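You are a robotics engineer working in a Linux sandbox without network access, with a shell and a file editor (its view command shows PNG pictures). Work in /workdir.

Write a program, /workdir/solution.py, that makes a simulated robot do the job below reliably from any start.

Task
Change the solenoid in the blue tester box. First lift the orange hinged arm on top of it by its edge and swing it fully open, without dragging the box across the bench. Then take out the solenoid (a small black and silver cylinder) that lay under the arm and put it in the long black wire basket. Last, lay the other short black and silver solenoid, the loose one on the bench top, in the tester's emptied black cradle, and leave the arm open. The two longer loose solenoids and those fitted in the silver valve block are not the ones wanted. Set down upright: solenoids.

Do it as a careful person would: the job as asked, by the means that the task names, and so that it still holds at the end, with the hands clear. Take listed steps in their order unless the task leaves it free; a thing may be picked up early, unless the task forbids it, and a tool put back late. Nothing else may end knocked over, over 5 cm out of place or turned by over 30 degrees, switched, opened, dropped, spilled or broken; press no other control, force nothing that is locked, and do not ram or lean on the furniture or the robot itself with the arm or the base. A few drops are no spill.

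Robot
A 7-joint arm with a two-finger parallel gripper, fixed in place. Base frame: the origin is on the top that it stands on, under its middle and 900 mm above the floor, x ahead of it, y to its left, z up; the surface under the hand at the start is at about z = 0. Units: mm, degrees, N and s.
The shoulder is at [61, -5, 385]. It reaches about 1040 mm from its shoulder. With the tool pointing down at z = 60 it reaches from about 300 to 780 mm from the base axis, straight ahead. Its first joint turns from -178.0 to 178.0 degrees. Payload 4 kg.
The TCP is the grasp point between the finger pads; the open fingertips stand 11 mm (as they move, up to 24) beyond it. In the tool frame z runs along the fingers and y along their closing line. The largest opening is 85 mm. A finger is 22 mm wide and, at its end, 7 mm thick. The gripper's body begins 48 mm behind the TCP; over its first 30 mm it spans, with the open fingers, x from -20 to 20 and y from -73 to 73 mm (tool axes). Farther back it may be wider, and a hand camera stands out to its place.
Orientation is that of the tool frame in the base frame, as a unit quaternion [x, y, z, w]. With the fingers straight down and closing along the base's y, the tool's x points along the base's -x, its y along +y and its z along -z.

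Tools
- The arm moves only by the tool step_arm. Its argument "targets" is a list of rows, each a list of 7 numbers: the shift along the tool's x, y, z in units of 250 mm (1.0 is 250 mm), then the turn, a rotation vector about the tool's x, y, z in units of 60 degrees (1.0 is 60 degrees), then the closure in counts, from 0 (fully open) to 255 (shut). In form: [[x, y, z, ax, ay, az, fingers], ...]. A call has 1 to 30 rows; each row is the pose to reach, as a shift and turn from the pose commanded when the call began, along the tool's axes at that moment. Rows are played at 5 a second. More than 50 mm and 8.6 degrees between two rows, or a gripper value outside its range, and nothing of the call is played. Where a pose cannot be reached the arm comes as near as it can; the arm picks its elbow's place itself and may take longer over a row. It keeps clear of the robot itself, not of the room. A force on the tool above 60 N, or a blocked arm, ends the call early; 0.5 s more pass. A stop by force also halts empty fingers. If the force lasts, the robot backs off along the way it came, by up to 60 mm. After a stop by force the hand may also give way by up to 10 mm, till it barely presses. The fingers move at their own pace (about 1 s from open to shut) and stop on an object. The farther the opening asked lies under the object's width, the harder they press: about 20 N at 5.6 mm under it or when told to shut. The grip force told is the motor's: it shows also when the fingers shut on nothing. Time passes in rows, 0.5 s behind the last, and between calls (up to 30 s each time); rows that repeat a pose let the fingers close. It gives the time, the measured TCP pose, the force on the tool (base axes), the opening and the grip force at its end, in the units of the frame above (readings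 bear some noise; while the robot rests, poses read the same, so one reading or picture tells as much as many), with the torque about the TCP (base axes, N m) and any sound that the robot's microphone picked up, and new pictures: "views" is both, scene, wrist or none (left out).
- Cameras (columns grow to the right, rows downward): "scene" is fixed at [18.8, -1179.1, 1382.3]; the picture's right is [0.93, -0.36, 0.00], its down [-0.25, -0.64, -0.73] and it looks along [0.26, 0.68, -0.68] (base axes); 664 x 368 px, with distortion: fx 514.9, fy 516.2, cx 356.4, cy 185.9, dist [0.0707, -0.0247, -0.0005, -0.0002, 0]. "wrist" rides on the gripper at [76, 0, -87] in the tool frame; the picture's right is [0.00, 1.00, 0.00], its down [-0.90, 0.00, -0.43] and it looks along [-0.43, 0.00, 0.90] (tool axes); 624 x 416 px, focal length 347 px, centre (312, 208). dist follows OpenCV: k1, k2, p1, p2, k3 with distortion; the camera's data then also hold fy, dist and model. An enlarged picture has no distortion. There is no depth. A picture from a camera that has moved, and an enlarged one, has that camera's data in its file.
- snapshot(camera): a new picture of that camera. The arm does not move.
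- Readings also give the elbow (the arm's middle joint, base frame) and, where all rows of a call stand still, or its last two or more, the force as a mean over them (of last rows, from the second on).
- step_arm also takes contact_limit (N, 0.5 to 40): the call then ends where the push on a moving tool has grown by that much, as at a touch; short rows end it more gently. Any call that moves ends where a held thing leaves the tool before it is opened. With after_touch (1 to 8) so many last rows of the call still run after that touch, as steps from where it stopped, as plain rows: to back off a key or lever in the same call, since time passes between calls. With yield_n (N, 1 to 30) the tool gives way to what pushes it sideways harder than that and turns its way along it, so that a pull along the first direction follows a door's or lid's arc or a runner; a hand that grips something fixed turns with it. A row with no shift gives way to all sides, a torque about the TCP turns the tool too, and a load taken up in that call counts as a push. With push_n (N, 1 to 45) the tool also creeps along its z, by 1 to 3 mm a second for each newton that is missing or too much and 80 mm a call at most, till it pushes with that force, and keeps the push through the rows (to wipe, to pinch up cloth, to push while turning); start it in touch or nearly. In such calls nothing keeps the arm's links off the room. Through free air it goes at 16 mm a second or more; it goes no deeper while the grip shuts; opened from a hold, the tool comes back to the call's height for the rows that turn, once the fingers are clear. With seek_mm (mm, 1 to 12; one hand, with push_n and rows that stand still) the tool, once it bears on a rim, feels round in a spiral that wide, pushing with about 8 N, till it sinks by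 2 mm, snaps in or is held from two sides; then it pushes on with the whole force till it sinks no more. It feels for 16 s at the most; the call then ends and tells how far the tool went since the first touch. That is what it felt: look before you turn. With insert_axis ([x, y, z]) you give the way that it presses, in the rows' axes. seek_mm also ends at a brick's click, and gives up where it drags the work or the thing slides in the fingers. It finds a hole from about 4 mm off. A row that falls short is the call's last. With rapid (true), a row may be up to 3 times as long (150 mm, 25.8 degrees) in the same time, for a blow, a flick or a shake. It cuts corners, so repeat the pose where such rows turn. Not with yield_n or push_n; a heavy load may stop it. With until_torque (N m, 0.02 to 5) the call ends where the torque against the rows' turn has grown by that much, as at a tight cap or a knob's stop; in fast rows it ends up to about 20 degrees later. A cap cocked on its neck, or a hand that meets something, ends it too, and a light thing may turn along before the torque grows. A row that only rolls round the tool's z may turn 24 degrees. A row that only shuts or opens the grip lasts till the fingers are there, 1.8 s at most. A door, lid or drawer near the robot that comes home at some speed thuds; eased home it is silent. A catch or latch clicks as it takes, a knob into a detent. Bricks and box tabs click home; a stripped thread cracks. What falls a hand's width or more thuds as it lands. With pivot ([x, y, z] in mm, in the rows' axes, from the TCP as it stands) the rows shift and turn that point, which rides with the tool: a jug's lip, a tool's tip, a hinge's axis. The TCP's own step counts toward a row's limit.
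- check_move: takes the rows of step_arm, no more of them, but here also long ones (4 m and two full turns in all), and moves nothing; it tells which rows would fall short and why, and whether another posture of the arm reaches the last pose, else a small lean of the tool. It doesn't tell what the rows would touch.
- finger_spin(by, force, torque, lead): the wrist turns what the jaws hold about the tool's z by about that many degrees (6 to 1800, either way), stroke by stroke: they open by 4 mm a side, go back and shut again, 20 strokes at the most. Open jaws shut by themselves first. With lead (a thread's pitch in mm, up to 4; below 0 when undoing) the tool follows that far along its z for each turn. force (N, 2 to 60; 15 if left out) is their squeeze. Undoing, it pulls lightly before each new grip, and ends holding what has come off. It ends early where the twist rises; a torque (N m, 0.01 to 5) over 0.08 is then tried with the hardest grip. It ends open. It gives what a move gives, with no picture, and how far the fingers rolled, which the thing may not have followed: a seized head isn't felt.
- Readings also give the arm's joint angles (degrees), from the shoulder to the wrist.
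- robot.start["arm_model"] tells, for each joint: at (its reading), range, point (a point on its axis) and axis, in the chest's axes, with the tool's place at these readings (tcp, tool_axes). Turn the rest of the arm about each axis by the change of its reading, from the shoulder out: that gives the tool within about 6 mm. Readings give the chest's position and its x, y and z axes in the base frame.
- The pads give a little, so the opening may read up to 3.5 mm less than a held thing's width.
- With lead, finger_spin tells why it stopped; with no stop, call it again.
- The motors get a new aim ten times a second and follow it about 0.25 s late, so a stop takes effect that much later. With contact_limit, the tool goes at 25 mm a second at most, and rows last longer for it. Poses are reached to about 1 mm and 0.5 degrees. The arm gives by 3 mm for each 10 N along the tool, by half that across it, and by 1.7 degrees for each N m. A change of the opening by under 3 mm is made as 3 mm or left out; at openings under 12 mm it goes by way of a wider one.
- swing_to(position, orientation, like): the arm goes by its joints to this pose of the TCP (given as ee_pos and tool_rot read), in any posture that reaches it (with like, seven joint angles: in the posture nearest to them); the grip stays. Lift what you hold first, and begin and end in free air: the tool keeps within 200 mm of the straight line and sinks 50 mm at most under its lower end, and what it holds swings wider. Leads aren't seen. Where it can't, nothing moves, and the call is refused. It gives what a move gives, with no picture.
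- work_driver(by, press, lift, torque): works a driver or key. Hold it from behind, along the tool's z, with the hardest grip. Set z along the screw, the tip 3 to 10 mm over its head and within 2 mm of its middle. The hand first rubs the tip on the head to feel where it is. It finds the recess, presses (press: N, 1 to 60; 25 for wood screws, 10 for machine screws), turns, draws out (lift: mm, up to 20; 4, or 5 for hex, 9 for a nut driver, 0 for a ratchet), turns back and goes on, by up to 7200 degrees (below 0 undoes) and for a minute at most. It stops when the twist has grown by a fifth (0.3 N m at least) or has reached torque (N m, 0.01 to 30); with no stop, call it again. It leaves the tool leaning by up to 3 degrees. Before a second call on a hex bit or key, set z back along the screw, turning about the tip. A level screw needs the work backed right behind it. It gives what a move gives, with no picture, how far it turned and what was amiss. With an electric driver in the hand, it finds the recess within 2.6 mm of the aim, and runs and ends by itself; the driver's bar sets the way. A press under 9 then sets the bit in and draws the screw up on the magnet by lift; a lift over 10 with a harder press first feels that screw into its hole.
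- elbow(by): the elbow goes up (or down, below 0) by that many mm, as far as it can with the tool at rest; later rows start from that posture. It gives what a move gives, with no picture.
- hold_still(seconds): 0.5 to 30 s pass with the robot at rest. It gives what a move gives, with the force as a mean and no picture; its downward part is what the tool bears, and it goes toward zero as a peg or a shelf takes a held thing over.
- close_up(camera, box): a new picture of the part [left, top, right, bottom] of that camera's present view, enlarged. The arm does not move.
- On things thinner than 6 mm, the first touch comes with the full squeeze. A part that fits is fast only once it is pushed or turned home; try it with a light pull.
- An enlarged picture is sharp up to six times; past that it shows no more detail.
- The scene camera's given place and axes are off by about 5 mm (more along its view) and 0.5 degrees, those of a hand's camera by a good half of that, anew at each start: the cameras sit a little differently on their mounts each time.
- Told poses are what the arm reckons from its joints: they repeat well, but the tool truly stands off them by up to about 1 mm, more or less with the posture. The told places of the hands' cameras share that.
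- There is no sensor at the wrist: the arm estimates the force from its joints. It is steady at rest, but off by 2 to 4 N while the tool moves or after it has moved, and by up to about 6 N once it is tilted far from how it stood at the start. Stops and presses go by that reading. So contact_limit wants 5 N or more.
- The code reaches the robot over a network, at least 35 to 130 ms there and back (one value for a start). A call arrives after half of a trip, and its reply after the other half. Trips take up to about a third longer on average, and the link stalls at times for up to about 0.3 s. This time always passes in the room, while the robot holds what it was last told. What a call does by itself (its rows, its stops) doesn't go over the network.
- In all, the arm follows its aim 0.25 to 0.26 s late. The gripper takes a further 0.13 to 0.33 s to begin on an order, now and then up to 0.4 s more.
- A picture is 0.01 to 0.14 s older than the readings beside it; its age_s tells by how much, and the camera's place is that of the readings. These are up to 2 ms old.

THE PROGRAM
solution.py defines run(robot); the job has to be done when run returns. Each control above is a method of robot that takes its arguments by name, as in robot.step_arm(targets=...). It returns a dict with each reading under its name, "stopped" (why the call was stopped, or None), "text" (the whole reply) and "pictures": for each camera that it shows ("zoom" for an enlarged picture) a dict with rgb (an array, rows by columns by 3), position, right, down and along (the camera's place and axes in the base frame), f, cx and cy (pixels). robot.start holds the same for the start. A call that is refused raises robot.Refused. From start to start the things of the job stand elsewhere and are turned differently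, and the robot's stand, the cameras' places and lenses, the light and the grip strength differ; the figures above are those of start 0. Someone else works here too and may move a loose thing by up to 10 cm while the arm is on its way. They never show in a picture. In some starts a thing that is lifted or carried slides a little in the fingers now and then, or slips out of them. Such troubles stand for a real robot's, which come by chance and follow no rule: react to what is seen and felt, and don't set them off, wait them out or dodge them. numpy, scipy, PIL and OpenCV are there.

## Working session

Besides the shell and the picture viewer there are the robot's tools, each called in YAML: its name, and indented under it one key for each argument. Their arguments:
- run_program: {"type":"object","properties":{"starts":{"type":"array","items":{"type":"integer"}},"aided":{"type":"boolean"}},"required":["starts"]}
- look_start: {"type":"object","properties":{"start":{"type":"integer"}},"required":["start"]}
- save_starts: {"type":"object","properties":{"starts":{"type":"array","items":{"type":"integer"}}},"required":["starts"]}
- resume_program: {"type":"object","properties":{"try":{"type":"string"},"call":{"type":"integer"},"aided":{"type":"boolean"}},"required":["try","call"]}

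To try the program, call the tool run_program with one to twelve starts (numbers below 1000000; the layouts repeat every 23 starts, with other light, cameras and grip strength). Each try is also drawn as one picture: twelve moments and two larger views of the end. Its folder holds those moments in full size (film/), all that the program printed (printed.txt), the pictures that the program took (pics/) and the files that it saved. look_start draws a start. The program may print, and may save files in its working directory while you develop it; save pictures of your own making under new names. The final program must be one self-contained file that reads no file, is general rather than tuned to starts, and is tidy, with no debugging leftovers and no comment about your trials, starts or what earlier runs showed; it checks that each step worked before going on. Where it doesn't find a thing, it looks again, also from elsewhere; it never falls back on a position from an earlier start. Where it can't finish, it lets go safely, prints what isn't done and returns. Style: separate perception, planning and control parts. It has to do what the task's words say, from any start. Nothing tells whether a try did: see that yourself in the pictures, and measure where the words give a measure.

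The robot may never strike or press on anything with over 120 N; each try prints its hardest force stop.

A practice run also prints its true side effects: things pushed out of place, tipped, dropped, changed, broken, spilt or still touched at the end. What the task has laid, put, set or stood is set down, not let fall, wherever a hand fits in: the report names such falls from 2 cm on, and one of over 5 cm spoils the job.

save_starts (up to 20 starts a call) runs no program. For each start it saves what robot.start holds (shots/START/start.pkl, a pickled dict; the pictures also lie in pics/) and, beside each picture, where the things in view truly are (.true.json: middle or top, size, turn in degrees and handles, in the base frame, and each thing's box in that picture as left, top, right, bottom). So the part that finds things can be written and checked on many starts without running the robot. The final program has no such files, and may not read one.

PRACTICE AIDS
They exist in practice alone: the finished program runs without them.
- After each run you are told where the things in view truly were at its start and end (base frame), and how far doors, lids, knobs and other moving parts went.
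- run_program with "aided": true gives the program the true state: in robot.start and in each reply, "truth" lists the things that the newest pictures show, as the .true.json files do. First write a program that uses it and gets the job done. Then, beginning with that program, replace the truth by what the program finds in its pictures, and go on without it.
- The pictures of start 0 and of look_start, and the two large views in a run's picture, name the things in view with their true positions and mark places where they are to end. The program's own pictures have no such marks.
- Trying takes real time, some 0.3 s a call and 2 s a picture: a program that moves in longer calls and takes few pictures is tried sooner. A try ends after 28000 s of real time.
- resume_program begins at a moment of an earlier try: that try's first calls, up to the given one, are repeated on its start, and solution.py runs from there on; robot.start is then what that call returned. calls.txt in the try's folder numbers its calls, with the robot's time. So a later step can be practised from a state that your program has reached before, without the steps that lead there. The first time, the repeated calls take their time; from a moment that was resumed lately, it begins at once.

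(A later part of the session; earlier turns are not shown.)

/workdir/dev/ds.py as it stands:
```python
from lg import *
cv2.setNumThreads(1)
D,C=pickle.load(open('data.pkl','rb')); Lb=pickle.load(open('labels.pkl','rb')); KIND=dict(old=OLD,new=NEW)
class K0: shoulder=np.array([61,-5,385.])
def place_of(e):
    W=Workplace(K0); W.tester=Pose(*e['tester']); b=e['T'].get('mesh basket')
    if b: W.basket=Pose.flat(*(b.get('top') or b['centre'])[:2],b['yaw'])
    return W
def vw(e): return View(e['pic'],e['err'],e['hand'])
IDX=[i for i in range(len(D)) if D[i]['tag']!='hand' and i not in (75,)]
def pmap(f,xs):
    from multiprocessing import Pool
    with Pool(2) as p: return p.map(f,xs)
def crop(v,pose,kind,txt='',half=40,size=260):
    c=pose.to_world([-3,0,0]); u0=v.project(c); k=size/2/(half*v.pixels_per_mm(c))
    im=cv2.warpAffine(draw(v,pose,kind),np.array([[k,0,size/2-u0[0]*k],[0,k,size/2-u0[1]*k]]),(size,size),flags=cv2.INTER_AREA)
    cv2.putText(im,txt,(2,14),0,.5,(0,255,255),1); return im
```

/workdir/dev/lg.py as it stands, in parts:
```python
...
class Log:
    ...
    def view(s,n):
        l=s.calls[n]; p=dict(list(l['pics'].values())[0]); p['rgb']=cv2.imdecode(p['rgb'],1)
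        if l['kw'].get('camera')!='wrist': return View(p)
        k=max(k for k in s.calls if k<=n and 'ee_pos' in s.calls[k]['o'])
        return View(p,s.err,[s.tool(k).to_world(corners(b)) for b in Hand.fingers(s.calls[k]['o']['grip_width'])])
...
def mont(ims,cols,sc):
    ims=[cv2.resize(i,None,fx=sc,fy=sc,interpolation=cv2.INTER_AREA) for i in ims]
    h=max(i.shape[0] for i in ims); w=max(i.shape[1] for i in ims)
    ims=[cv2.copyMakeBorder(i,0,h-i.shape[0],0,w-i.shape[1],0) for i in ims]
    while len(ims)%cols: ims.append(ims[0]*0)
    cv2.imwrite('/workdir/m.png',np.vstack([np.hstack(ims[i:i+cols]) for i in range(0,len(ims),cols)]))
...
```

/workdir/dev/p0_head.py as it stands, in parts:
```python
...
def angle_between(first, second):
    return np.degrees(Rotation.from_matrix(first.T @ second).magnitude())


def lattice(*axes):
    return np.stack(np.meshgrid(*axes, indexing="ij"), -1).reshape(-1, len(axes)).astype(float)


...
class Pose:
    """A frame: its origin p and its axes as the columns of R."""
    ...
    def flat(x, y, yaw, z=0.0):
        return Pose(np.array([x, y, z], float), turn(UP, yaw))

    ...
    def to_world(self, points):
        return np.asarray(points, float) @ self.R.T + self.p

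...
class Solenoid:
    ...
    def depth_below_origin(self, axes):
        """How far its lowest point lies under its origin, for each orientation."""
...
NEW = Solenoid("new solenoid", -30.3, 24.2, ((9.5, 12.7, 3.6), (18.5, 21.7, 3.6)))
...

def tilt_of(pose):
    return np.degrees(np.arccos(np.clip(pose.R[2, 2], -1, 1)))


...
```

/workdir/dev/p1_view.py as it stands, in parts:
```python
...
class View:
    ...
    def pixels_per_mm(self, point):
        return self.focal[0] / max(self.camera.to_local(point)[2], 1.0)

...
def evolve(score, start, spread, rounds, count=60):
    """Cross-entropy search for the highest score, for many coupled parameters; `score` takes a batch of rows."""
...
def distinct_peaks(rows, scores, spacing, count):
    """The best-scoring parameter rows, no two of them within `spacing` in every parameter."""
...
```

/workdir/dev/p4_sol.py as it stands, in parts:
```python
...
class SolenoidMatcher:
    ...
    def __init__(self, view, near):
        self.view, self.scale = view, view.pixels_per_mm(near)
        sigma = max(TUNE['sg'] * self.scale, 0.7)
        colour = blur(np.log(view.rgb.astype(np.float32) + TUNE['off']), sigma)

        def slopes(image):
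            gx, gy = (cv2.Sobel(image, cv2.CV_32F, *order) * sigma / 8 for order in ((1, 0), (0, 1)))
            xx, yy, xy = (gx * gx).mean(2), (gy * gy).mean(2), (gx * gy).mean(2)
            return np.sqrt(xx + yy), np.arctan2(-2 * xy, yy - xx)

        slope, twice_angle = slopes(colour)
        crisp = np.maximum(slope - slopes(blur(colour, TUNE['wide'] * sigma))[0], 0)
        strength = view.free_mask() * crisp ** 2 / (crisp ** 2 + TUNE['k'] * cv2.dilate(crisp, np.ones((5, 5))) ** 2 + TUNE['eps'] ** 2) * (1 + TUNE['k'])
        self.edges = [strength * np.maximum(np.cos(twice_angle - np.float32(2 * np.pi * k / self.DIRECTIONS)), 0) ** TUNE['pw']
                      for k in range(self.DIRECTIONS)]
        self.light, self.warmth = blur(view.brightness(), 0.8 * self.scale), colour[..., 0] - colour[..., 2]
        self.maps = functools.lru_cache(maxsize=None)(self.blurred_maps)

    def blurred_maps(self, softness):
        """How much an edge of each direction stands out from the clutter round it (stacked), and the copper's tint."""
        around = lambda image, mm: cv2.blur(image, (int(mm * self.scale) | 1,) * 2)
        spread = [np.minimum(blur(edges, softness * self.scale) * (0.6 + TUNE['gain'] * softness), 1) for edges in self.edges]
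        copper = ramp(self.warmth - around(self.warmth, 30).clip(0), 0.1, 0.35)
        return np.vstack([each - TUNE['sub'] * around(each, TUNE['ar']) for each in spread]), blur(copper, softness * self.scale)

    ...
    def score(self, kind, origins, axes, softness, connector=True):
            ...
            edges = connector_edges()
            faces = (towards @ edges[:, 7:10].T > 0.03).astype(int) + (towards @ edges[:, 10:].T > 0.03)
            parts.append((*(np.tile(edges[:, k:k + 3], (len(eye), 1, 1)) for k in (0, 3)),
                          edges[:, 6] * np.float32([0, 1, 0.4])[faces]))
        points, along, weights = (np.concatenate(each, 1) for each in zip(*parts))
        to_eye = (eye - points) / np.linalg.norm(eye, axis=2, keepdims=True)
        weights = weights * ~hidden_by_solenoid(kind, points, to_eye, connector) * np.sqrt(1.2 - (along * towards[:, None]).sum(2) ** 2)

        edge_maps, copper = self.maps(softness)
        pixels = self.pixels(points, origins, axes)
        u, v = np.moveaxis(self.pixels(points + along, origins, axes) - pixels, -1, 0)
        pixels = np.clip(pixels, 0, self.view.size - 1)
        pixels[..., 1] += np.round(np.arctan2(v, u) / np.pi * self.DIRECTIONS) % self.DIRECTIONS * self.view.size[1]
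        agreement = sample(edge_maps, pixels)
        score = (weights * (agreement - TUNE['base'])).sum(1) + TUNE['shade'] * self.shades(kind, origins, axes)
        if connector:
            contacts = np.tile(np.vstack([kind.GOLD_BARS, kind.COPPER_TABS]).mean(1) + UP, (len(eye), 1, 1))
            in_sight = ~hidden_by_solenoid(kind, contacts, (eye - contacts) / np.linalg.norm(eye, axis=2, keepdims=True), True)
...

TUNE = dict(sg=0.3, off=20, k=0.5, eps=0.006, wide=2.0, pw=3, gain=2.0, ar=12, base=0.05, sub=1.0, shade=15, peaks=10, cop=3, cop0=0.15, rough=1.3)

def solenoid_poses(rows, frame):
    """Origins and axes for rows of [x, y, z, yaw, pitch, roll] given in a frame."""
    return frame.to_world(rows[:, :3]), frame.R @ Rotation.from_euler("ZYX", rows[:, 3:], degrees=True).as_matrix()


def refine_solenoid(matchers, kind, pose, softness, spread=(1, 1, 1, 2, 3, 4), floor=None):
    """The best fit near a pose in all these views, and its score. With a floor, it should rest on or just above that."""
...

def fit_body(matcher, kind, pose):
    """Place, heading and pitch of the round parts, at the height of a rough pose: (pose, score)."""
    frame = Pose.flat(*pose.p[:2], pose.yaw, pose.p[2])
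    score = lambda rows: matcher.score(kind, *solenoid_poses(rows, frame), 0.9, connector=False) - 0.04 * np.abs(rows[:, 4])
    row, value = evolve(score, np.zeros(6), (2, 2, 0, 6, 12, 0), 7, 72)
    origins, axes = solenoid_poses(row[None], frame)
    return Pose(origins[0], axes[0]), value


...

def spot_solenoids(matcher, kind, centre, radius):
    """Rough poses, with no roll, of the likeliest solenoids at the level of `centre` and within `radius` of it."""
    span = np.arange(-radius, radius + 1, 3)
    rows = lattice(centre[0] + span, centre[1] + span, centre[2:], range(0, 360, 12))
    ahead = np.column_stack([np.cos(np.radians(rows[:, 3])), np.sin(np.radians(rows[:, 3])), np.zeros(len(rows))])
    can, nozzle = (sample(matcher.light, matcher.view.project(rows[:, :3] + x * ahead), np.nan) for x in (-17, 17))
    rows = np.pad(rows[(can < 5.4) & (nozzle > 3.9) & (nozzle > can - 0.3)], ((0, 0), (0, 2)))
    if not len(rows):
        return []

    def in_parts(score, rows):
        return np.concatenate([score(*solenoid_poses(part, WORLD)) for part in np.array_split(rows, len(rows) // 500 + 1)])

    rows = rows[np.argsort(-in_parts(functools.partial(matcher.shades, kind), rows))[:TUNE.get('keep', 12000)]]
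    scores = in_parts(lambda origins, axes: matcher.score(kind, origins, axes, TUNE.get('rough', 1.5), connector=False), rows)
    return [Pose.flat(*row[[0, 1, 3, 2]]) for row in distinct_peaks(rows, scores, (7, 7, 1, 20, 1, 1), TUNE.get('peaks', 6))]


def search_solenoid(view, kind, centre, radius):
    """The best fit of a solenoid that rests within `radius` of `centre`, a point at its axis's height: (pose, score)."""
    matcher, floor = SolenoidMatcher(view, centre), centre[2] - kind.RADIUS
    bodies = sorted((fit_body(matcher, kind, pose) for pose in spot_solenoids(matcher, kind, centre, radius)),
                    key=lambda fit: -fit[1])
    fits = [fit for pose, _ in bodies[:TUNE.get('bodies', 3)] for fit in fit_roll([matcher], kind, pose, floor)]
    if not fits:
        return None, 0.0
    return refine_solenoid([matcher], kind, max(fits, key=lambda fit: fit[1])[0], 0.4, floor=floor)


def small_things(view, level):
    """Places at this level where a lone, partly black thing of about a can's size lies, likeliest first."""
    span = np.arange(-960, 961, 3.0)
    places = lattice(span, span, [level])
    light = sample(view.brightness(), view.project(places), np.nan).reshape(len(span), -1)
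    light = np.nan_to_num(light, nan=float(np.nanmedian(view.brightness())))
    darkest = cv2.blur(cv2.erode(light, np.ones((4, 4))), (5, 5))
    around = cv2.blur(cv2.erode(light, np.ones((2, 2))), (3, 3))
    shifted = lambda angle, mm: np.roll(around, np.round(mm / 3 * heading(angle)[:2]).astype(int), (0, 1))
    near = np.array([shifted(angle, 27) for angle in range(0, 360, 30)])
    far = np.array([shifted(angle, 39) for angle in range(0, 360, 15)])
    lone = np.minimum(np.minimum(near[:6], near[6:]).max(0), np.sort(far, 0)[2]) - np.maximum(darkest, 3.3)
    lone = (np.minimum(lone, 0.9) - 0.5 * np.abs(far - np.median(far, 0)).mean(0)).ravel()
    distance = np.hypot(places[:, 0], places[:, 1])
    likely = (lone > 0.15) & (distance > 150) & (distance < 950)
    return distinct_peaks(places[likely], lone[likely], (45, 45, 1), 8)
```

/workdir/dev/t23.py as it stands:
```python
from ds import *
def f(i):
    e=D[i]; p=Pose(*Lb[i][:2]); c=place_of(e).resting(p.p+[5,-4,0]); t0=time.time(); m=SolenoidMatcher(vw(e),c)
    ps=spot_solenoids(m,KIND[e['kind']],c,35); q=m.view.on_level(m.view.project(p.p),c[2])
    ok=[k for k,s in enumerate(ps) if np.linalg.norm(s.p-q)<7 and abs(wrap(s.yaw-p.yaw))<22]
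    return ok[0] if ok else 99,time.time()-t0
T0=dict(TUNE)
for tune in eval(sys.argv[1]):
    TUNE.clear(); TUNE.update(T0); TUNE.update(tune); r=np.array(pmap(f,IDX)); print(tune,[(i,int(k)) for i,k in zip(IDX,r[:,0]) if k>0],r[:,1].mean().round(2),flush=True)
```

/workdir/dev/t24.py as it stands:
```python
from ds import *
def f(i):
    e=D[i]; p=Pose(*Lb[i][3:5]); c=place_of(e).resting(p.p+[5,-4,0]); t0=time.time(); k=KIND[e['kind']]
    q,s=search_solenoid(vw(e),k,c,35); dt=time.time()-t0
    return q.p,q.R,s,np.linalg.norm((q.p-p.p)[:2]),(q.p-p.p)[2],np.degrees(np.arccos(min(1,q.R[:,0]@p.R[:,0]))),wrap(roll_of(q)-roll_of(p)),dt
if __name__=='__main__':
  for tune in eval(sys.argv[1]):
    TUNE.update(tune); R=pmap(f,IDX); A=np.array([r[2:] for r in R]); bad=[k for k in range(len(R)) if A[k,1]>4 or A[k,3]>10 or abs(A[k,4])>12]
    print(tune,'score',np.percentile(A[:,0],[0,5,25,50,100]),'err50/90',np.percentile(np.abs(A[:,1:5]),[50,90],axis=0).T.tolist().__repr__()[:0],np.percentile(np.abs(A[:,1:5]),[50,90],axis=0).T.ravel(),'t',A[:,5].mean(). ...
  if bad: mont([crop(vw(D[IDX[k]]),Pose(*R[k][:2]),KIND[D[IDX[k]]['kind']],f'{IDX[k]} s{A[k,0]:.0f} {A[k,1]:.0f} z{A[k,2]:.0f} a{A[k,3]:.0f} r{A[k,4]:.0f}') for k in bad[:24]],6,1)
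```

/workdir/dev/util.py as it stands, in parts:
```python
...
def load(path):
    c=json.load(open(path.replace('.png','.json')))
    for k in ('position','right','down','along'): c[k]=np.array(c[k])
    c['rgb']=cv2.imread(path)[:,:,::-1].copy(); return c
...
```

```bash
cd /workdir/dev; cat p2_tester.py p3_basket.py dbg.py build.py lg.py
```

```text
# ---- the tester -----------------------------------------------------------------------

def orange_map(view):
    red, green, blue = blur(view.rgb.astype(np.float32), 0.7).transpose(2, 0, 1)
    return (ramp((red - blue) / (red + blue + 20), 0.22, 0.36) * ramp((red - green) / (red + green + 20), 0.10, 0.18)
            * ramp((green - blue) / (red + 20), 0.04, 0.10))


def blue_map(view):
    red, _, blue = blur(view.rgb.astype(np.float32), 1.0).transpose(2, 0, 1)
    return ramp((blue - red) / (blue + red + 20), 0.06, 0.14)


def rectangle_outline(half_x, half_y, z, step):
    along_x = np.linspace(-half_x, half_x, int(2 * half_x / step) + 1)
    along_y = np.linspace(-half_y, half_y, int(2 * half_y / step) + 1)
    return np.vstack([lattice(along_x, (-half_y, half_y), [z]), lattice((-half_x, half_x), along_y, [z])])


def find_tester(view):
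    """Rough pose of the tester, as a shut orange plate on a blue box; None if it is not seen."""
    orange, blue = orange_map(view), blue_map(view)
    painted = np.maximum(orange, blue)
    plate = Tester.arm_points(lattice(np.linspace(-40, 40, 7), np.linspace(8, 73, 6), [3]), 0)
    rim = rectangle_outline(Tester.HALF_LENGTH - 7, Tester.HALF_DEPTH - 7, Tester.TOP, 12)
    beyond = [rectangle_outline(Tester.HALF_LENGTH + 10, Tester.HALF_DEPTH + 10, z, 12) for z in (0, Tester.TOP)]

    def score(poses):
        seen = lambda image, points: sample(image, view.project(place_flat(points, poses)))
        spill = np.minimum(seen(blue, beyond[0]), seen(blue, beyond[1])).mean(1)
        return (seen(orange, plate).mean(1) + seen(painted, rim).mean(1) + seen(blue, rim).mean(1)) / 3 - spill

    best, best_score = None, 0.62
    count, _, stats, middles = cv2.connectedComponentsWithStats((orange > 0.5).astype(np.uint8))
    for index in range(1, count):
        middle = view.on_level(middles[index], Tester.HINGE[2])
        if not 1200 < stats[index, cv2.CC_STAT_AREA] / view.pixels_per_mm(middle) ** 2 < 14000:
            continue
        guesses = np.array([[*(middle - plate[:, 1].mean() * heading(yaw + 90))[:2], yaw] for yaw in range(0, 360, 5)])
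        found, value = climb(score, guesses[np.argmax(score(guesses))], (4, 4, 3), 3)
        if value > best_score:
            best, best_score = Pose.flat(*found), value
    return best


def arm_edges(view, tester, angle):
    """The side and free edges of the orange arm that form its outline in a view: (start, end) pairs."""
    eye = tester.to_local(view.camera.p)
    half, length, thick = Tester.ARM_HALF_WIDTH, Tester.ARM_LENGTH, Tester.ARM_HALF_THICKNESS
    edges = []
    for start, end, outward in (((-half, 14), (-half, length - 4), (-1, 0)), ((half, 14), (half, length - 4), (1, 0)),
                                ((-half + 4, length), (-16, length), (0, 1)), ((16, length), (half - 4, length), (0, 1))):
        origin, tip = Tester.arm_points([(*start, 0), (*np.add(start, outward), 0)], angle)
        level = -thick if (eye - origin) @ (tip - origin) > 0 else thick
        edges.append(Tester.arm_points([(*start, level), (*end, level)], angle))
    return edges


def trace_arm(view, tester, reach):
    """Pixels on the outline of the shut arm, sought within `reach` mm of where it is expected."""
    red, _, blue = blur(view.rgb.astype(np.float32), 0.8).transpose(2, 0, 1)
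    warmth, orange = red - blue, orange_map(view)
    middle = view.project(tester.to_world(Tester.arm_points([0, Tester.ARM_LENGTH / 2, 0], 0)))
    scale = view.pixels_per_mm(tester.to_world(Tester.HINGE))
    offsets = np.arange(-reach * scale, reach * scale, 0.25)
    traced = []
    for edge in arm_edges(view, tester, 0):
        ends = view.project(tester.to_world(edge))
        normal = unit([ends[1, 1] - ends[0, 1], ends[0, 0] - ends[1, 0]])
        normal *= np.sign(normal @ (ends[0] - middle))
        pixels = []
        for foot in np.linspace(*ends, 14):
            line = foot + offsets[:, None] * normal
            inside = np.flatnonzero(sample(orange, line) > 0.5)
            if not len(inside) or not 16 <= inside[-1] < len(offsets) - 16:
                continue
            near = slice(inside[-1] - 16, inside[-1] + 17)
            profile = sample(warmth, line[near], np.nan)
            if np.isfinite(profile).all():
                pixels.append(line[near][np.flatnonzero(profile >= (profile[:6].mean() + profile[-6:].mean()) / 2)[-1]])
        if len(pixels) >= 5:
            traced.append((edge, np.array(pixels)))
    return traced


def calibrate_on_tester(pictures, tester):
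    """The tester's exact pose and the hand camera's mounting error, from views of the shut arm.

    Returns (pose, error, mean misfit in mm)."""
    state = np.array([*tester.p[:2], tester.yaw, 0, 0, 0, 0, 0, 0])
    expected_error = np.array([3, 3, 5, 0.35, 0.35, 0.35])
    misfit = np.inf
    for reach in (12, 5, 3):
        traces = [trace_arm(View(picture, state[3:]), Pose.flat(*state[:3]), reach) for picture in pictures]
        if sum(len(trace) >= 3 for trace in traces) < 2:
            return tester, np.zeros(6), np.inf

        def residuals(values):
            pose, gaps = Pose.flat(*values[:3]), []
            for picture, trace in zip(pictures, traces):
                view = View(picture, values[3:])
                for edge, pixels in trace:
                    start, end = view.project(pose.to_world(edge))
                    gaps.append((pixels - start) @ unit([end[1] - start[1], start[0] - end[0]])
                                / view.pixels_per_mm(pose.to_world(edge[0])))
            return np.concatenate(gaps + [values[3:] / expected_error * 0.8])

        fit = least_squares(residuals, state, loss="soft_l1", f_scale=0.4)
        state, misfit = fit.x, float(np.abs(fit.fun[:-6]).mean())
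    return Pose.flat(*state[:3]), state[3:], misfit


def arm_angle(view, tester):
    """The arm's opening angle that best explains the orange in a view, and how well (0 to 1)."""
    orange = orange_map(view) > 0.5
    free = view.free_mask() > 0
    slab = lambda margin, angle: tester.to_world(Tester.arm_points(lattice(
        (-Tester.ARM_HALF_WIDTH - margin, Tester.ARM_HALF_WIDTH + margin), (3, Tester.ARM_LENGTH + margin), (-3, 3)), angle))

    def outline(points):
        mask = np.zeros(orange.shape, np.uint8)
        cv2.fillConvexPoly(mask, cv2.convexHull(np.round(view.project(points)).astype(np.int32)), 1)
        return (mask > 0) & free

    orange &= outline(np.vstack([slab(10, angle) for angle in range(-10, 120, 10)]))
    angles = np.arange(-9.0, Tester.ARM_OPEN + 4)
    overlaps = [(mask & orange).sum() / max((mask | orange).sum(), 1) for mask in (outline(slab(0, a)) for a in angles)]
    return float(angles[np.argmax(overlaps)]), float(max(overlaps))


def refit_tester(view, tester):
    """The tester's pose from the outline of the cradle's black base on the blue top; None if that is not near."""
    red, _, blue = view.rgb.astype(np.float32).transpose(2, 0, 1)
    scale = view.pixels_per_mm(tester.to_world(UP * Tester.CRADLE_FLOOR))
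    tint = np.where(view.free_mask() > 0, (blue - red) / np.percentile(blue - red, 90).clip(10), np.float32("nan"))
    half_x, half_y = Tester.BASE_HALF_LENGTH, Tester.BASE_HALF_DEPTH
    sides = [(lattice([sign * half_x], np.linspace(-30, 30, 16), [0]), sign * X) for sign in (-1, 1)]
    sides += [(lattice(np.linspace(-48, 48, 16), [sign * half_y], [0]), sign * Y) for sign in (-1, 1)]
    eye = tester.to_local(view.camera.p)
    edge = np.vstack([points + UP * (Tester.TOP if (eye - points[0]) @ outward > 0 else Tester.CRADLE_FLOOR)
                      for points, outward in sides])
    outward = np.repeat([outward for _, outward in sides], 16, 0)
    row = [*tester.p[:2], tester.yaw]
    for gap in (10, 4, 1):
        image = blur(tint, 0.5 * gap * scale)
        seen = lambda points, poses: sample(image, view.project(place_flat(points, poses)), np.nan)
        score = lambda poses: np.nan_to_num(seen(edge + gap * outward, poses) - seen(edge - gap * outward, poses)).mean(1)
        row, value = climb(score, row, np.array([0.4, 0.4, 0.4]) * gap, 2)
    DEBUG('refit', tester.to_local(Pose.flat(*row).p)[:2], row[2] - tester.yaw, value)
    return Pose.flat(*row) if value > 0.35 else None


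# ---- the basket -----------------------------------------------------------------------

def basket_frame(count):
    """The twelve frame wires: points along each (12, count, 3) and its two faces' normals (12, 2, 3)."""
    half = np.array([Basket.HALF_LENGTH, Basket.HALF_WIDTH, (Basket.RIM - Basket.FLOOR_RING) / 2])
    middle = UP * (Basket.RIM + Basket.FLOOR_RING) / 2
    wires, normals = [], []
    for along, (first, second) in enumerate(((1, 2), (0, 2), (0, 1))):
        for one, other in itertools.product((-1, 1), repeat=2):
            pair = np.array([np.eye(3)[first] * one, np.eye(3)[second] * other])
            steps = np.linspace(-0.85, 0.85, count)[:, None] * np.eye(3)[along]
            wires.append(middle + half * (pair.sum(0) + steps))
            normals.append(pair)
    return np.array(wires), np.array(normals)


def on_outline(view, wires, normals, poses):
    """For each level pose, which of the wires lie on the basket's outline: (m, 12)."""
    to_eye = view.camera.p - place_flat(wires.mean(1), poses)
    facing = [(place_flat(normals[:, k], poses * [0, 0, 1]) * to_eye).sum(-1) > 0 for k in (0, 1)]
    return facing[0] != facing[1]


def mesh_map(view):
    """Near 1 where the picture is filled with fine pattern, 0 where it is plain, NaN behind the hand."""
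    light = np.log(view.rgb.astype(np.float32).mean(2) + 25)
    grain = blur(np.abs(blur(light, 0.5) - blur(light, 1.6)), 1.0)
    grain = cv2.medianBlur(np.clip(grain * 2500, 1, 255).astype(np.uint8), 11).astype(np.float32)
    mesh = ramp(np.log(grain / np.percentile(grain, 35)), 0.5, 1.5) * (1 - blue_map(view))
    return np.where(view.free_mask() > 0, mesh, np.float32("nan"))


def guess_baskets(view):
    """Rough poses of dark, finely patterned boxes of the basket's size in the arm's reach, best first."""
    places = lattice(np.arange(-1200, 1201, 25), np.arange(-1200, 1201, 25), [Basket.RIM / 2])
    mesh = mesh_map(view)
    distance = np.hypot(places[:, 0], places[:, 1])
    places = places[(distance > 400) & (distance < 1150) & (sample(blur(np.nan_to_num(mesh), 5), view.project(places)) > 0.3)]
    if not len(places):
        return []
    light = blur(view.brightness(), 3 * np.median([view.pixels_per_mm(place) for place in places]))
    wires, normals = basket_frame(6)
    inner, outer = (wires + gap * normals.sum(1)[:, None] for gap in (-10, 14))
    volume = lattice(np.linspace(-160, 160, 8), (-25, 25), (25, 70, 115))

    def score(poses):
        seen = lambda image, points: sample(image, view.project(place_flat(points.reshape(-1, 3), poses)),
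                                            np.nan).reshape((len(poses),) + points.shape[:-1])
        darker = np.clip(seen(light, outer) - seen(light, inner), -0.4, 0.4)
        per_wire = np.nan_to_num(seen(mesh, inner) - seen(mesh, outer) + darker, nan=0.2).mean(2)
        share = on_outline(view, wires, normals, poses) * np.repeat([2.0, 1.0, 1.0], 4)
        return (per_wire * share).sum(1) / share.sum(1) + np.nan_to_num(seen(mesh, volume), nan=0.5).mean(1)

    grid = [np.column_stack([places[:, :2], np.full(len(places), yaw)]) for yaw in range(0, 180, 9)]
    peaks = distinct_peaks(np.vstack(grid), np.concatenate([score(poses) for poses in grid]), (60, 60, 20), 8)
    rows, scores = map(np.array, zip(*(climb(score, peak, (10, 10, 4), 3) for peak in peaks)))
    return [Pose.flat(*row) for row in distinct_peaks(rows, np.where(scores > 1.0, scores, -np.inf), (150, 150, 180), 2)]


def wire_pair(view, light, pose, half_gap, half_length, reach):
    """Shift along the pose's y, and strength, of the best pair of frame wires running along its x."""
    shifts = np.arange(-reach - 8, reach + 8.1, 0.5)
    band = np.where(np.abs(np.arange(-8, 8.1, 0.5)) <= 3, 1 / 13, -0.5 / 20)
    responses = []
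    for z, side in itertools.product((Basket.RIM, Basket.FLOOR_RING), (-1, 1)):
        points = lattice(side * half_gap + shifts, np.linspace(-half_length, half_length, 120), [z])[:, [1, 0, 2]]
        steps = np.gradient(sample(light, view.project(pose.to_world(points)), np.nan).reshape(len(shifts), 3, 40), axis=0)
        energy = np.sqrt(np.abs(np.nan_to_num(steps).mean(2))).mean(1)
        responses.append(np.convolve(energy, band, "valid"))
    rim, floor = np.reshape(responses, (2, 2, -1))
    strength = rim.min(0) + 0.5 * rim.mean(0) + 0.5 * floor.mean(0)
    return shifts[16 + np.argmax(strength)], strength.max()


def fit_basket(view, guess):
    """The basket's exact pose from its frame wires, seen from above; None if they are not there."""
    light, pose = view.brightness(), guess
    for yaws, reach in ((np.arange(-8, 8.1, 0.8), 22), (np.arange(-0.6, 0.7, 0.2), 4)):
        turned = [Pose.flat(*pose.p[:2], pose.yaw + yaw) for yaw in yaws]
        fits = [wire_pair(view, light, each, Basket.HALF_WIDTH, 160, reach) for each in turned]
        pose, (across, sides) = max(zip(turned, fits), key=lambda pair: pair[1][1])
        pose = pose.moved(pose.R[:, 1] * across)
        along, ends = wire_pair(view, light, pose.turned(UP, -90), Basket.HALF_LENGTH, 36, 35)
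        pose = pose.moved(pose.R[:, 0] * along)
    DEBUG('basket fit', pose.p, pose.yaw, sides, ends)
    return pose if sides > 0.38 and ends > 0.15 else None


def centre_on_rim(view, basket, along):
    """The basket's pose, corrected sideways from a close view of the rim round `along`; None if the rim is not there."""
    across, strength = wire_pair(view, view.brightness(), basket.moved(basket.R[:, 0] * along), Basket.HALF_WIDTH, 80, 7)
    DEBUG('rim', across, strength)
    return basket.moved(basket.R[:, 1] * across) if strength > 0.3 and abs(across) < 6.5 else None




import pickle as _pk, time as _tm
_L=[]; _T={}
def _f(a):
    if isinstance(a,(float,np.floating)): return f'{a:.2f}' if abs(a)<10 else f'{a:.1f}'
    if isinstance(a,(np.ndarray,list)): return '['+' '.join(f'{x:.1f}' for x in np.ravel(a))+']'
    return str(a)
def DEBUG(*a):
    s=' '.join(_f(x) for x in a); _L.append(dict(msg=s)); open('debug.txt','a').write(s+'\n')
class _Spy:
    def __init__(s,r): s._r=r; s.start=r.start; s.Refused=r.Refused; s.n=0; s.keep('start',{},r.start)
    def keep(s,name,kw,o):
        _L.append(dict(name=name,n=s.n,kw=kw,o={k:v for k,v in o.items() if k!='pictures'},pics={k:{kk:(cv2.imencode('.png',vv)[1] if kk=='rgb' else vv) for kk,vv in p.items()} for k,p in (o.get('pictures') or {}).items()}))
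        for t in o.get('truth') or []:
            if t['name'] in('spare solenoid','lock-up solenoid'):
                c=np.array(t['centre']); old=_T.get(t['name'])
                if old is None or np.linalg.norm(old[0]-c)>1.5 or abs(old[1]-t['tilt'])>2: DEBUG('   truth',t['name'][:5],c,t['yaw'],'tilt',t['tilt'],t['foot_top_z']); _T[t['name']]=(c,t['tilt'])
    def __getattr__(s,name):
        def f(**kw):
            o=getattr(s._r,name)(**kw); s.n+=1
            if name in('snapshot','close_up'): DEBUG(f'  #{s.n} t={o.get("time_s")}',name,kw['camera'])
            s.keep(name,kw,o); return o
        return f
_run=run
def run(robot):
    try: _run(_Spy(robot))
    finally: _pk.dump(_L,open('log.pkl','wb'))
import sys,re
src=''.join(open('/workdir/dev/'+f).read() for f in ('p0_head.py','p1_view.py','p2_tester.py','p3_basket.py','p4_sol.py','p5_plan.py','p6_control.py','p7_job.py'))
if 'final' in sys.argv: src=''.join(l for l in src.splitlines(True) if 'DEBUG' not in l)
else: src+=open('/workdir/dev/dbg.py').read()
for extra in sys.argv[1:]:
    if extra.endswith('.py'): src+=open('/workdir/dev/'+extra).read()
compile(src,'s','exec'); open('/workdir/solution.py','w').write(src); print(len(src.splitlines()),'lines')
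import pickle,sys,glob,warnings,time,json
warnings.simplefilter('ignore')
DEBUG=lambda *a: None
exec(''.join(open('/workdir/dev/'+f).read() for f in ('p0_head.py','p1_view.py','p2_tester.py','p3_basket.py','p4_sol.py','p5_plan.py')))
np.set_printoptions(suppress=True,linewidth=200,precision=1)
class Log:
    def __init__(s,run):
        s.name=run; s.L=pickle.load(open(f'/workdir/runs/{run}/log.pkl','rb')); s.err=np.zeros(6); s.calls={}; s.msgs={}; T={}; last=0
        for l in s.L:
            if 'msg' in l:
                m=l['msg']; s.msgs.setdefault(last,[]).append(m)
                if m.startswith('tester ['):
                    p=m.replace('[',' ').replace(']',' ').split(); s.tester=Pose.flat(*map(float,p[1:4])); s.err=np.array(list(map(float,p[4:10])))
            else:
                T={**T,**{t['name']:t for t in l['o'].get('truth') or []}}; l['T']=T; s.calls[l['n']]=l; last=l['n']
    def tool(s,n): o=s.calls[n]['o']; return Pose(np.array(o['ee_pos']),Rotation.from_quat(o['tool_rot']).as_matrix())
    def view(s,n):
        l=s.calls[n]; p=dict(list(l['pics'].values())[0]); p['rgb']=cv2.imdecode(p['rgb'],1)
        if l['kw'].get('camera')!='wrist': return View(p)
        k=max(k for k in s.calls if k<=n and 'ee_pos' in s.calls[k]['o'])
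        return View(p,s.err,[s.tool(k).to_world(corners(b)) for b in Hand.fingers(s.calls[k]['o']['grip_width'])])
    def find(s,prefix): return [(n,m) for n,ms in s.msgs.items() for m in ms if m.startswith(prefix)]
def draw(v,pose,kind,txt='',im=None):
    im=np.ascontiguousarray(v.rgb[:,:,::-1]) if im is None else im
    if pose is not None:
      A=np.linspace(0,2*np.pi,25)
      for x,r in ((kind.back,12),(kind.FRONT,12),(kind.tip,5.2)):
        cv2.polylines(im,[(v.project(pose.to_world(np.c_[A*0+x,r*np.cos(A),r*np.sin(A)]))*16).astype(np.int32)],False,(0,255,0),1,16,4)
      for s in (-1,1): cv2.polylines(im,[(v.project(pose.to_world([[-5,s*4.1-1.6,19.2],[2.7,s*4.1-1.6,19.2],[2.7,s*4.1+1.6,19.2],[-5,s*4.1+1.6,19.2]]))*16).astype(np.int32)],True,(255,0,0),1,16,4)
    cv2.putText(im,txt,(4,22),0,.7,(0,255,255),2); return im
def mont(ims,cols,sc):
    ims=[cv2.resize(i,None,fx=sc,fy=sc,interpolation=cv2.INTER_AREA) for i in ims]
    h=max(i.shape[0] for i in ims); w=max(i.shape[1] for i in ims)
    ims=[cv2.copyMakeBorder(i,0,h-i.shape[0],0,w-i.shape[1],0) for i in ims]
    while len(ims)%cols: ims.append(ims[0]*0)
    cv2.imwrite('/workdir/m.png',np.vstack([np.hstack(ims[i:i+cols]) for i in range(0,len(ims),cols)]))
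if __name__=='__main__':
    ims=[]
    for a in sys.argv[3:]:
        run,ns=a.split(':'); L=Log(run)
        for n in ns.split(','): ims.append(draw(L.view(int(n)),None,None,f'{run[9:]} #{n}'))
    mont(ims,int(sys.argv[1]),float(sys.argv[2]))
```

```bash
cd /workdir/dev; python - <<'EOF'
s=open('p4_sol.py').read()
s=s.replace("        self.maps = functools.lru_cache(maxsize=None)(self.blurred_maps)\n","        self.maps = {}\n")
s=s.replace("        edge_maps, copper = self.maps(softness)\n","        if softness not in self.maps:\n            self.maps[softness] = self.blurred_maps(softness)\n        edge_maps, copper = self.maps[softness]\n")
open('p4_sol.py','w').write(s)
EOF
export OMP_NUM_THREADS=1 OPENBLAS_NUM_THREADS=1; time timeout 500 python t23.py "[{},{'eps':.015},{'shade':8},{'rough':1.8},{'ar':20}]"
```

```text
{} [(6, 2), (9, 1), (20, 3), (22, 1), (27, 4), (28, 3), (30, 1), (36, 99), (63, 2), (65, 99), (76, 1), (84, 3), (97, 1), (99, 1), (101, 1), (104, 1), (106, 1), (107, 1), (122, 1), (126, 1), (129, 1), (131, 2), (153, 9), (166, 1), (170, 2), (176, 1)] 0.49
{'eps': 0.015} [(6, 2), (9, 1), (10, 1), (20, 3), (22, 1), (27, 1), (28, 2), (36, 99), (63, 1), (65, 7), (76, 1), (97, 1), (99, 1), (101, 1), (106, 1), (107, 1), (112, 1), (126, 1), (129, 1), (153, 4), (166, 1), (167, 1), (170, 1)] 0.48
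{'shade': 8} [(0, 1), (6, 4), (9, 1), (16, 1), (20, 2), (27, 2), (28, 3), (30, 1), (36, 99), (63, 1), (65, 4), (76, 2), (97, 2), (98, 1), (99, 3), (101, 2), (106, 1), (107, 1), (126, 1), (129, 1), (131, 1), (153, 99), (166, 1), (170, 2), (174, 2)] 0.46
{'rough': 1.8} [(6, 1), (9, 1), (20, 4), (27, 3), (28, 3), (36, 99), (65, 8), (76, 2), (84, 2), (101, 1), (104, 1), (106, 1), (107, 1), (112, 2), (122, 1), (126, 1), (129, 1), (131, 6), (153, 2), (170, 1)] 0.5
{'ar': 20} [(6, 4), (20, 3), (27, 5), (28, 99), (36, 99), (63, 1), (65, 8), (76, 1), (84, 2), (98, 1), (99, 2), (101, 2), (106, 1), (107, 1), (112, 2), (126, 1), (129, 1), (131, 7), (132, 2), (147, 1), (153, 6), (170, 2)] 0.47
real	2m32.891s
user	4m42.520s
sys	0m15.233s
```

```bash
cd /workdir/dev; sed -i "s/eps=0.006/eps=0.012/; s/rough=1.3/rough=1.6/" p4_sol.py; export OMP_NUM_THREADS=1 OPENBLAS_NUM_THREADS=1; time timeout 550 python t24.py "[{}]"
```

```text
{} score [22.9 34.2 43.6 49.  63.2] err50/90  [ 1.2  2.   1.2  2.6  2.1  4.8  0.8 20.2] t 1.1 bad [12, 36, 37, 49, 63, 65, 76, 81, 82, 94, 95, 98, 118, 125, 129, 131, 132, 134]
real	1m11.916s
user	2m14.549s
sys	0m5.013s
```

View /workdir/m.png

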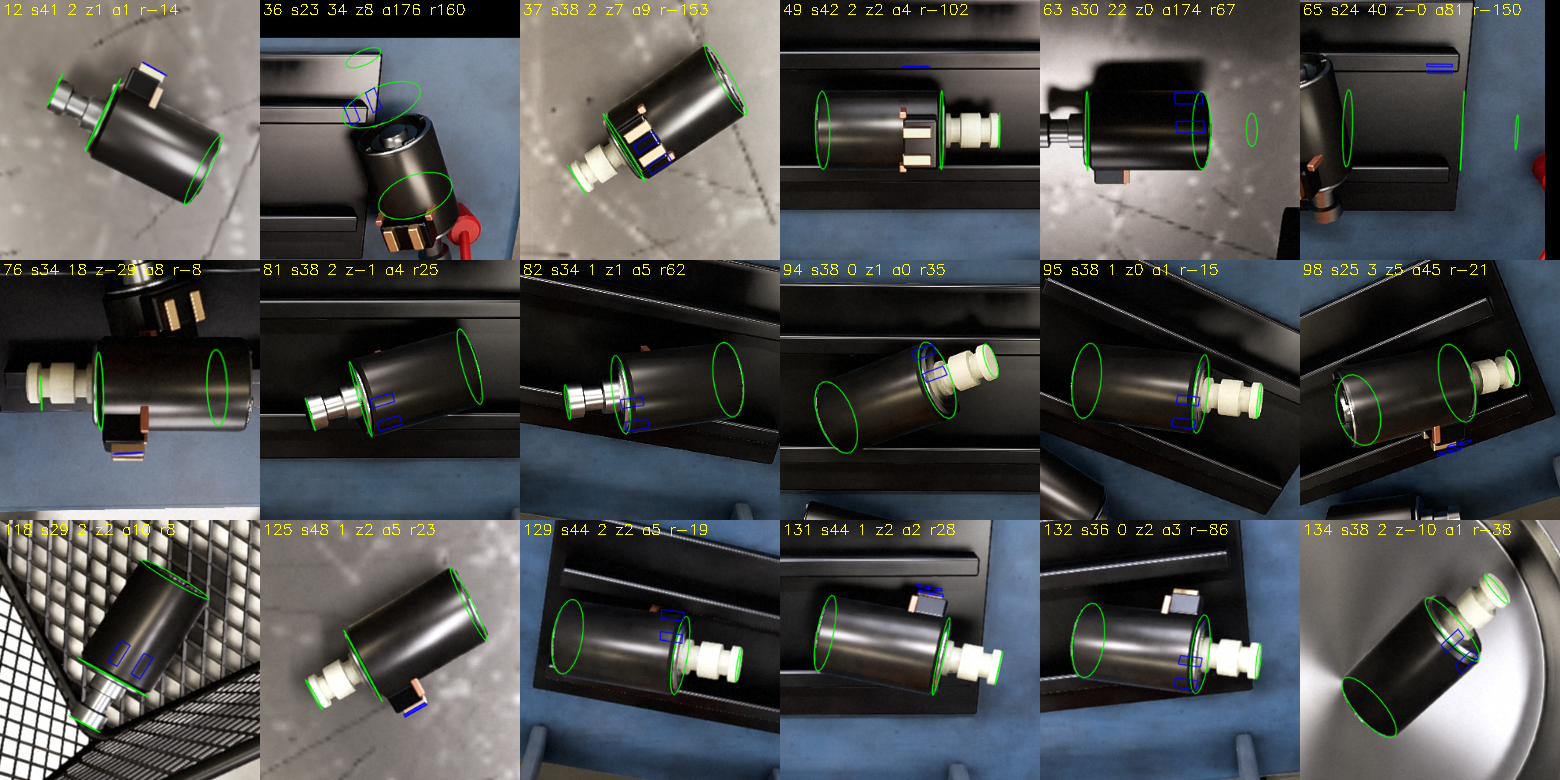

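```bash
cd /workdir/dev; python - <<'EOF'
s=open('p4_sol.py').read()
a=s.index("def fit_body"); b=s.index("def spot_solenoids")
s=s[:a]+'''def fit_body(matcher, kind, pose, softness, spread):
    """Place, heading and pitch of the round parts, near a pose that has no roll: (pose, score)."""
    frame = Pose.flat(*pose.p[:2], pose.yaw, pose.p[2])
    score = lambda rows: (matcher.score(kind, *solenoid_poses(rows, frame), softness, connector=False)
                          - 0.04 * np.abs(rows[:, 4]) - 0.1 * np.abs(rows[:, 2]))
    row, value = evolve(score, [0, 0, 0, 0, pitch_of(pose), 0], spread, 8, 72)
    origins, axes = solenoid_poses(row[None], frame)
    return Pose(origins[0], axes[0]), value


def fit_roll(matchers, kind, pose, floor):
    """The likeliest rolls about the axis of a pose, each refined: (pose, score)."""
    rows = lattice((-0.7, 0.7), (-0.6, 0.6), [0], [0], (-7, 0, 7), range(-180, 180, 4))
    scores = sum(matcher.score(kind, *solenoid_poses(rows, pose), TUNE['rs']) for matcher in matchers)
    for origin, axes in zip(*solenoid_poses(np.array(distinct_peaks(rows, scores, (9, 9, 1, 1, 20, 14), TUNE['rolls'])), pose)):
        if floor is not None:
            ray = origin - matchers[0].view.camera.p
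            origin = origin + ray * (floor + kind.depth_below_origin(axes) - origin[2]) / ray[2]
        yield refine_solenoid(matchers, kind, Pose(origin, axes), TUNE['rs'], (1.2, 1.2, 1.5, 3, 6, 5), floor)


'''+s[b:]
a=s.index("    bodies = sorted("); b=s.index("def small_things")
s=s[:a]+'''    bodies = best_of([fit_body(matcher, kind, pose, 0.9, (2.5, 2.5, 0, 7, 14, 0))
                      for pose in spot_solenoids(matcher, kind, centre, radius)], TUNE['b1'])
    bodies = best_of([fit_body(matcher, kind, pose, TUNE['rs'], (0.8, 0.8, 2, 2.5, 6, 0)) for pose, _ in bodies], TUNE['b2'])
    fits = best_of([fit for pose, _ in bodies for fit in fit_roll([matcher], kind, pose, floor)], 3)
    return max((refine_solenoid([matcher], kind, pose, 0.4, floor=floor) for pose, _ in fits),
               key=lambda fit: fit[1], default=(None, 0.0))


def best_of(fits, count):
    """The best few of these (pose, score) pairs that differ from each other."""
    kept = []
    for pose, score in sorted(fits, key=lambda fit: -fit[1]):
        if all(np.linalg.norm(pose.p - other.p) > 4 or angle_between(pose.R, other.R) > 10 for other, _ in kept):
            kept.append((pose, score))
    return kept[:count]


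'''+s[b:]
s=s.replace("TUNE = dict(","TUNE = dict(rs=0.6, rolls=4, b1=5, b2=2, ").replace("peaks=10","peaks=14")
open('p4_sol.py','w').write(s)
s=open('p0_head.py').read()
s=s.replace("def tilt_of(pose):",'''def pitch_of(pose):
    """How far its nozzle points down."""
    return np.degrees(np.arcsin(np.clip(-pose.R[2, 0], -1, 1)))


def tilt_of(pose):''')
open('p0_head.py','w').write(s)
EOF
export OMP_NUM_THREADS=1 OPENBLAS_NUM_THREADS=1; time timeout 550 python t24.py "[{}]"
```

```text
{} score [22.9 36.4 44.2 49.1 63.1] err50/90  [ 1.1  2.1  1.2  3.   1.8  4.5  0.9 15.3] t 1.5 bad [36, 62, 65, 76, 81, 82, 94, 95, 115, 118, 125, 128, 129, 131, 132, 147, 160]
real	1m32.055s
user	2m55.133s
sys	0m5.626s
```

View /workdir/m.png

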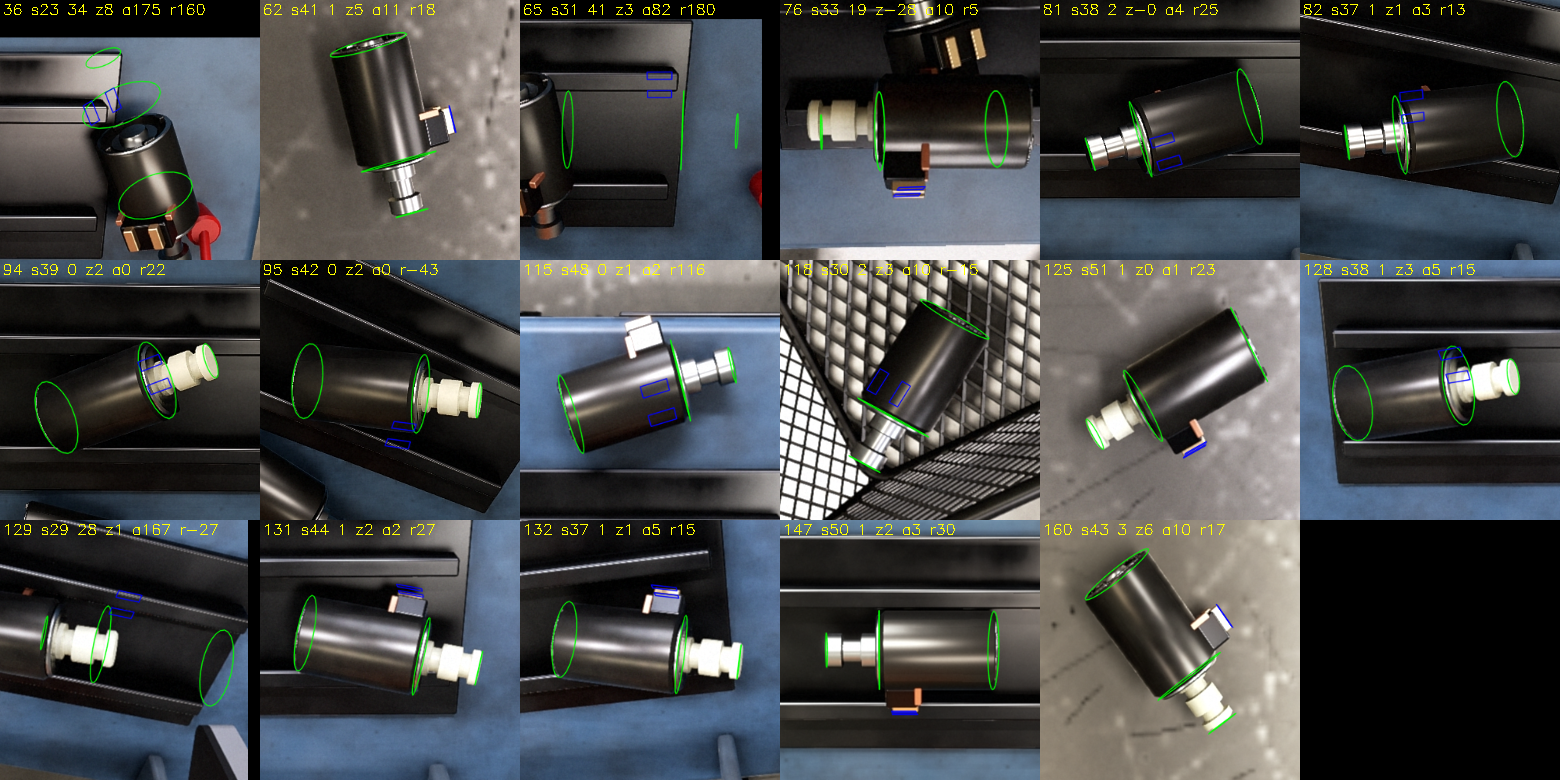

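```bash
cd /workdir/dev; python - <<'EOF'
from ds import *
e=C[0]; print({k:(type(v).__name__ if k in('pic','hand','T') else v) for k,v in e.items()})
print(e['T'].keys()); print(e['T'].get('lock-up solenoid'))
e=D[0]; print({k:(type(v).__name__ if k in('pic','hand','T') else v) for k,v in e.items()})
import collections
print(collections.Counter((c.get('camera') or c.get('tag'),c.get('kind')) for c in C))
t=json.load(open(glob.glob('/workdir/shots/0/pics/*scene*.true.json')[0])); 
t=t if isinstance(t,list) else t.get('things',t)
for x in t: print(x['name'],x.get('centre') or x.get('top'),x.get('size'))
EOF
```

```text
{'run': '014_start24', 'n': 2, 'pic': 'dict', 'err': array([0., 0., 0., 0., 0., 0.]), 'hand': 'NoneType', 'tag': 'cand', 'tester': (array([509.8,  56.1,   0. ]), array([[ 0.7,  0.7,  0. ],
       [-0.7,  0.7,  0. ],
       [ 0. ,  0. ,  1. ]])), 'T': 'dict', 'point': array([327., 666.,  12.])}
dict_keys(['probe arm', 'spare solenoid', 'mesh basket', 'lock-up solenoid', 'tester cradle', 'solenoid tester', 'tester on key', 'test key', 'solenoid tester plug'])
{'name': 'lock-up solenoid', 'centre': [219.0, -417.0, 16.0], 'size': [54.0, 24.0, 31.0], 'yaw': -57.0, 'tilt': 0, 'foot_top_z': [0.0, 31.0]}
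{'run': '014_start24', 'n': 59, 'pic': 'dict', 'err': array([ 0.4, -0.4, -0.8,  0.2,  0.2,  0. ]), 'hand': 'list', 'tag': 'hover', 'tester': (array([509.8,  56.1,   0. ]), array([[ 0.7,  0.7,  0. ],
       [-0.7,  0.7,  0. ],
       [ 0. ,  0. ,  1. ]])), 'T': 'dict', 'kind': 'old', 't': {'name': 'spare solenoid', 'centre': [515.0, 51.0, 95.0], 'size': [51.0, 24.0, 31.0], 'yaw': -45.0, 'tilt': 0, 'foot_top_z': [79.0, 110.0]}}
Counter({('cand', None): 132})
probe arm [455.0, 215.0, 115.0] None
spare solenoid [444.0, 192.0, 94.0] [51.0, 24.0, 31.0]
mesh basket [802.0, -19.0, 5.0] [340.0, 82.0]
lock-up solenoid [335.0, -179.0, 16.0] [54.0, 24.0, 31.0]
tester cradle [438.0, 198.0, 79.0] [96.0, 30.0]
solenoid tester [438.0, 198.0, 60.0] [220.0, 160.0, 119.0]
solenoid tester plug [617.0, 434.0, 200.0] [36.0, 40.0, 43.0]
bath lid [205.0, 502.0, 205.0] [276.0, 186.0, 44.0]
ultrasonic bath plug [419.0, 632.0, 270.0] [36.0, 40.0, 43.0]
```

View /workdir/start0/pics/000_scene.png

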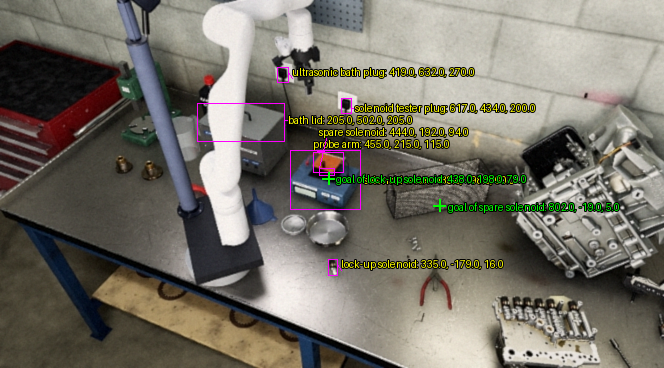

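```bash
cd /workdir/dev; cat > t26.py <<'EOF'
from ds import *
def f(i):
    e=C[i]; v=vw(e); t0=time.time(); q,s=search_solenoid(v,NEW,e['point'],24)
    if q is None: return (None,None,0,999,999,e['hand'] is not None,v.pixels_per_mm(e['point']))
    t=e['T']['lock-up solenoid']; c=np.array(t['centre'])
    return q.p,q.R,s,np.linalg.norm((q.to_world(NEW.middle)-c)[:2]),np.linalg.norm((e['point']-c)[:2]),e['hand'] is not None,v.pixels_per_mm(e['point'])
if __name__=='__main__':
    R=pmap(f,range(len(C))); pickle.dump(R,open('cres.pkl','wb'))
    for w in (0,1):
        print('wrist',w,'pos',[(i,round(r[2]),round(r[3]),round(r[6],1)) for i,r in enumerate(R) if r[5]==w and r[4]<35])
        print('neg',sorted([(round(r[2]),i) for i,r in enumerate(R) if r[5]==w and r[4]>=35])[::-1][:20])
    o=sorted([i for i,r in enumerate(R) if r[0] is not None and r[4]>=35],key=lambda i:-R[i][2])[:12]+[i for i,r in enumerate(R) if r[0] is not None and r[4]<35][:12]
    mont([crop(vw(C[i]),Pose(*R[i][:2]),NEW,f'{i} s{R[i][2]:.0f}',50) for i in o],6,1)
EOF
export OMP_NUM_THREADS=1 OPENBLAS_NUM_THREADS=1; time timeout 550 python t26.py
```

```text
wrist 0 pos [(18, 56, 7, np.float64(3.0)), (38, 57, 3, np.float64(3.2)), (42, 58, 16, np.float64(2.2)), (61, 51, 25, np.float64(1.8)), (78, 51, 8, np.float64(2.9)), (114, 47, 2, np.float64(2.2))]
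neg [(31, 116), (29, 82), (28, 39), (27, 101), (27, 4), (24, 115), (24, 47), (24, 20), (23, 97), (23, 63), (22, 118), (22, 98), (22, 65), (22, 43), (22, 5), (21, 96), (21, 40), (21, 21), (20, 119), (20, 83)]
wrist 1 pos [(10, 60, 1, np.float64(3.5)), (14, 62, 2, np.float64(3.5)), (28, 51, 3, np.float64(3.5)), (54, 59, 4, np.float64(3.5)), (66, 49, 3, np.float64(3.5)), (70, 60, 1, np.float64(3.5)), (74, 27, 17, np.float64(3.5)), (88, 56, 5, np.float64(3.5)), (106, 35, 3, np.float64(3.4)), (110, 59, 1, np.float64(3.5)), (121, 49, 5, np.float64(3.5))]
neg [(43, 6), (42, 102), (42, 85), (27, 55), (26, 27), (25, 113), (25, 95), (24, 52), (22, 17), (21, 112), (21, 35), (21, 16), (20, 127), (20, 94), (20, 92), (20, 69), (20, 53), (20, 33), (20, 32), (19, 126)]
real	1m29.622s
user	2m49.256s
sys	0m5.609s
```

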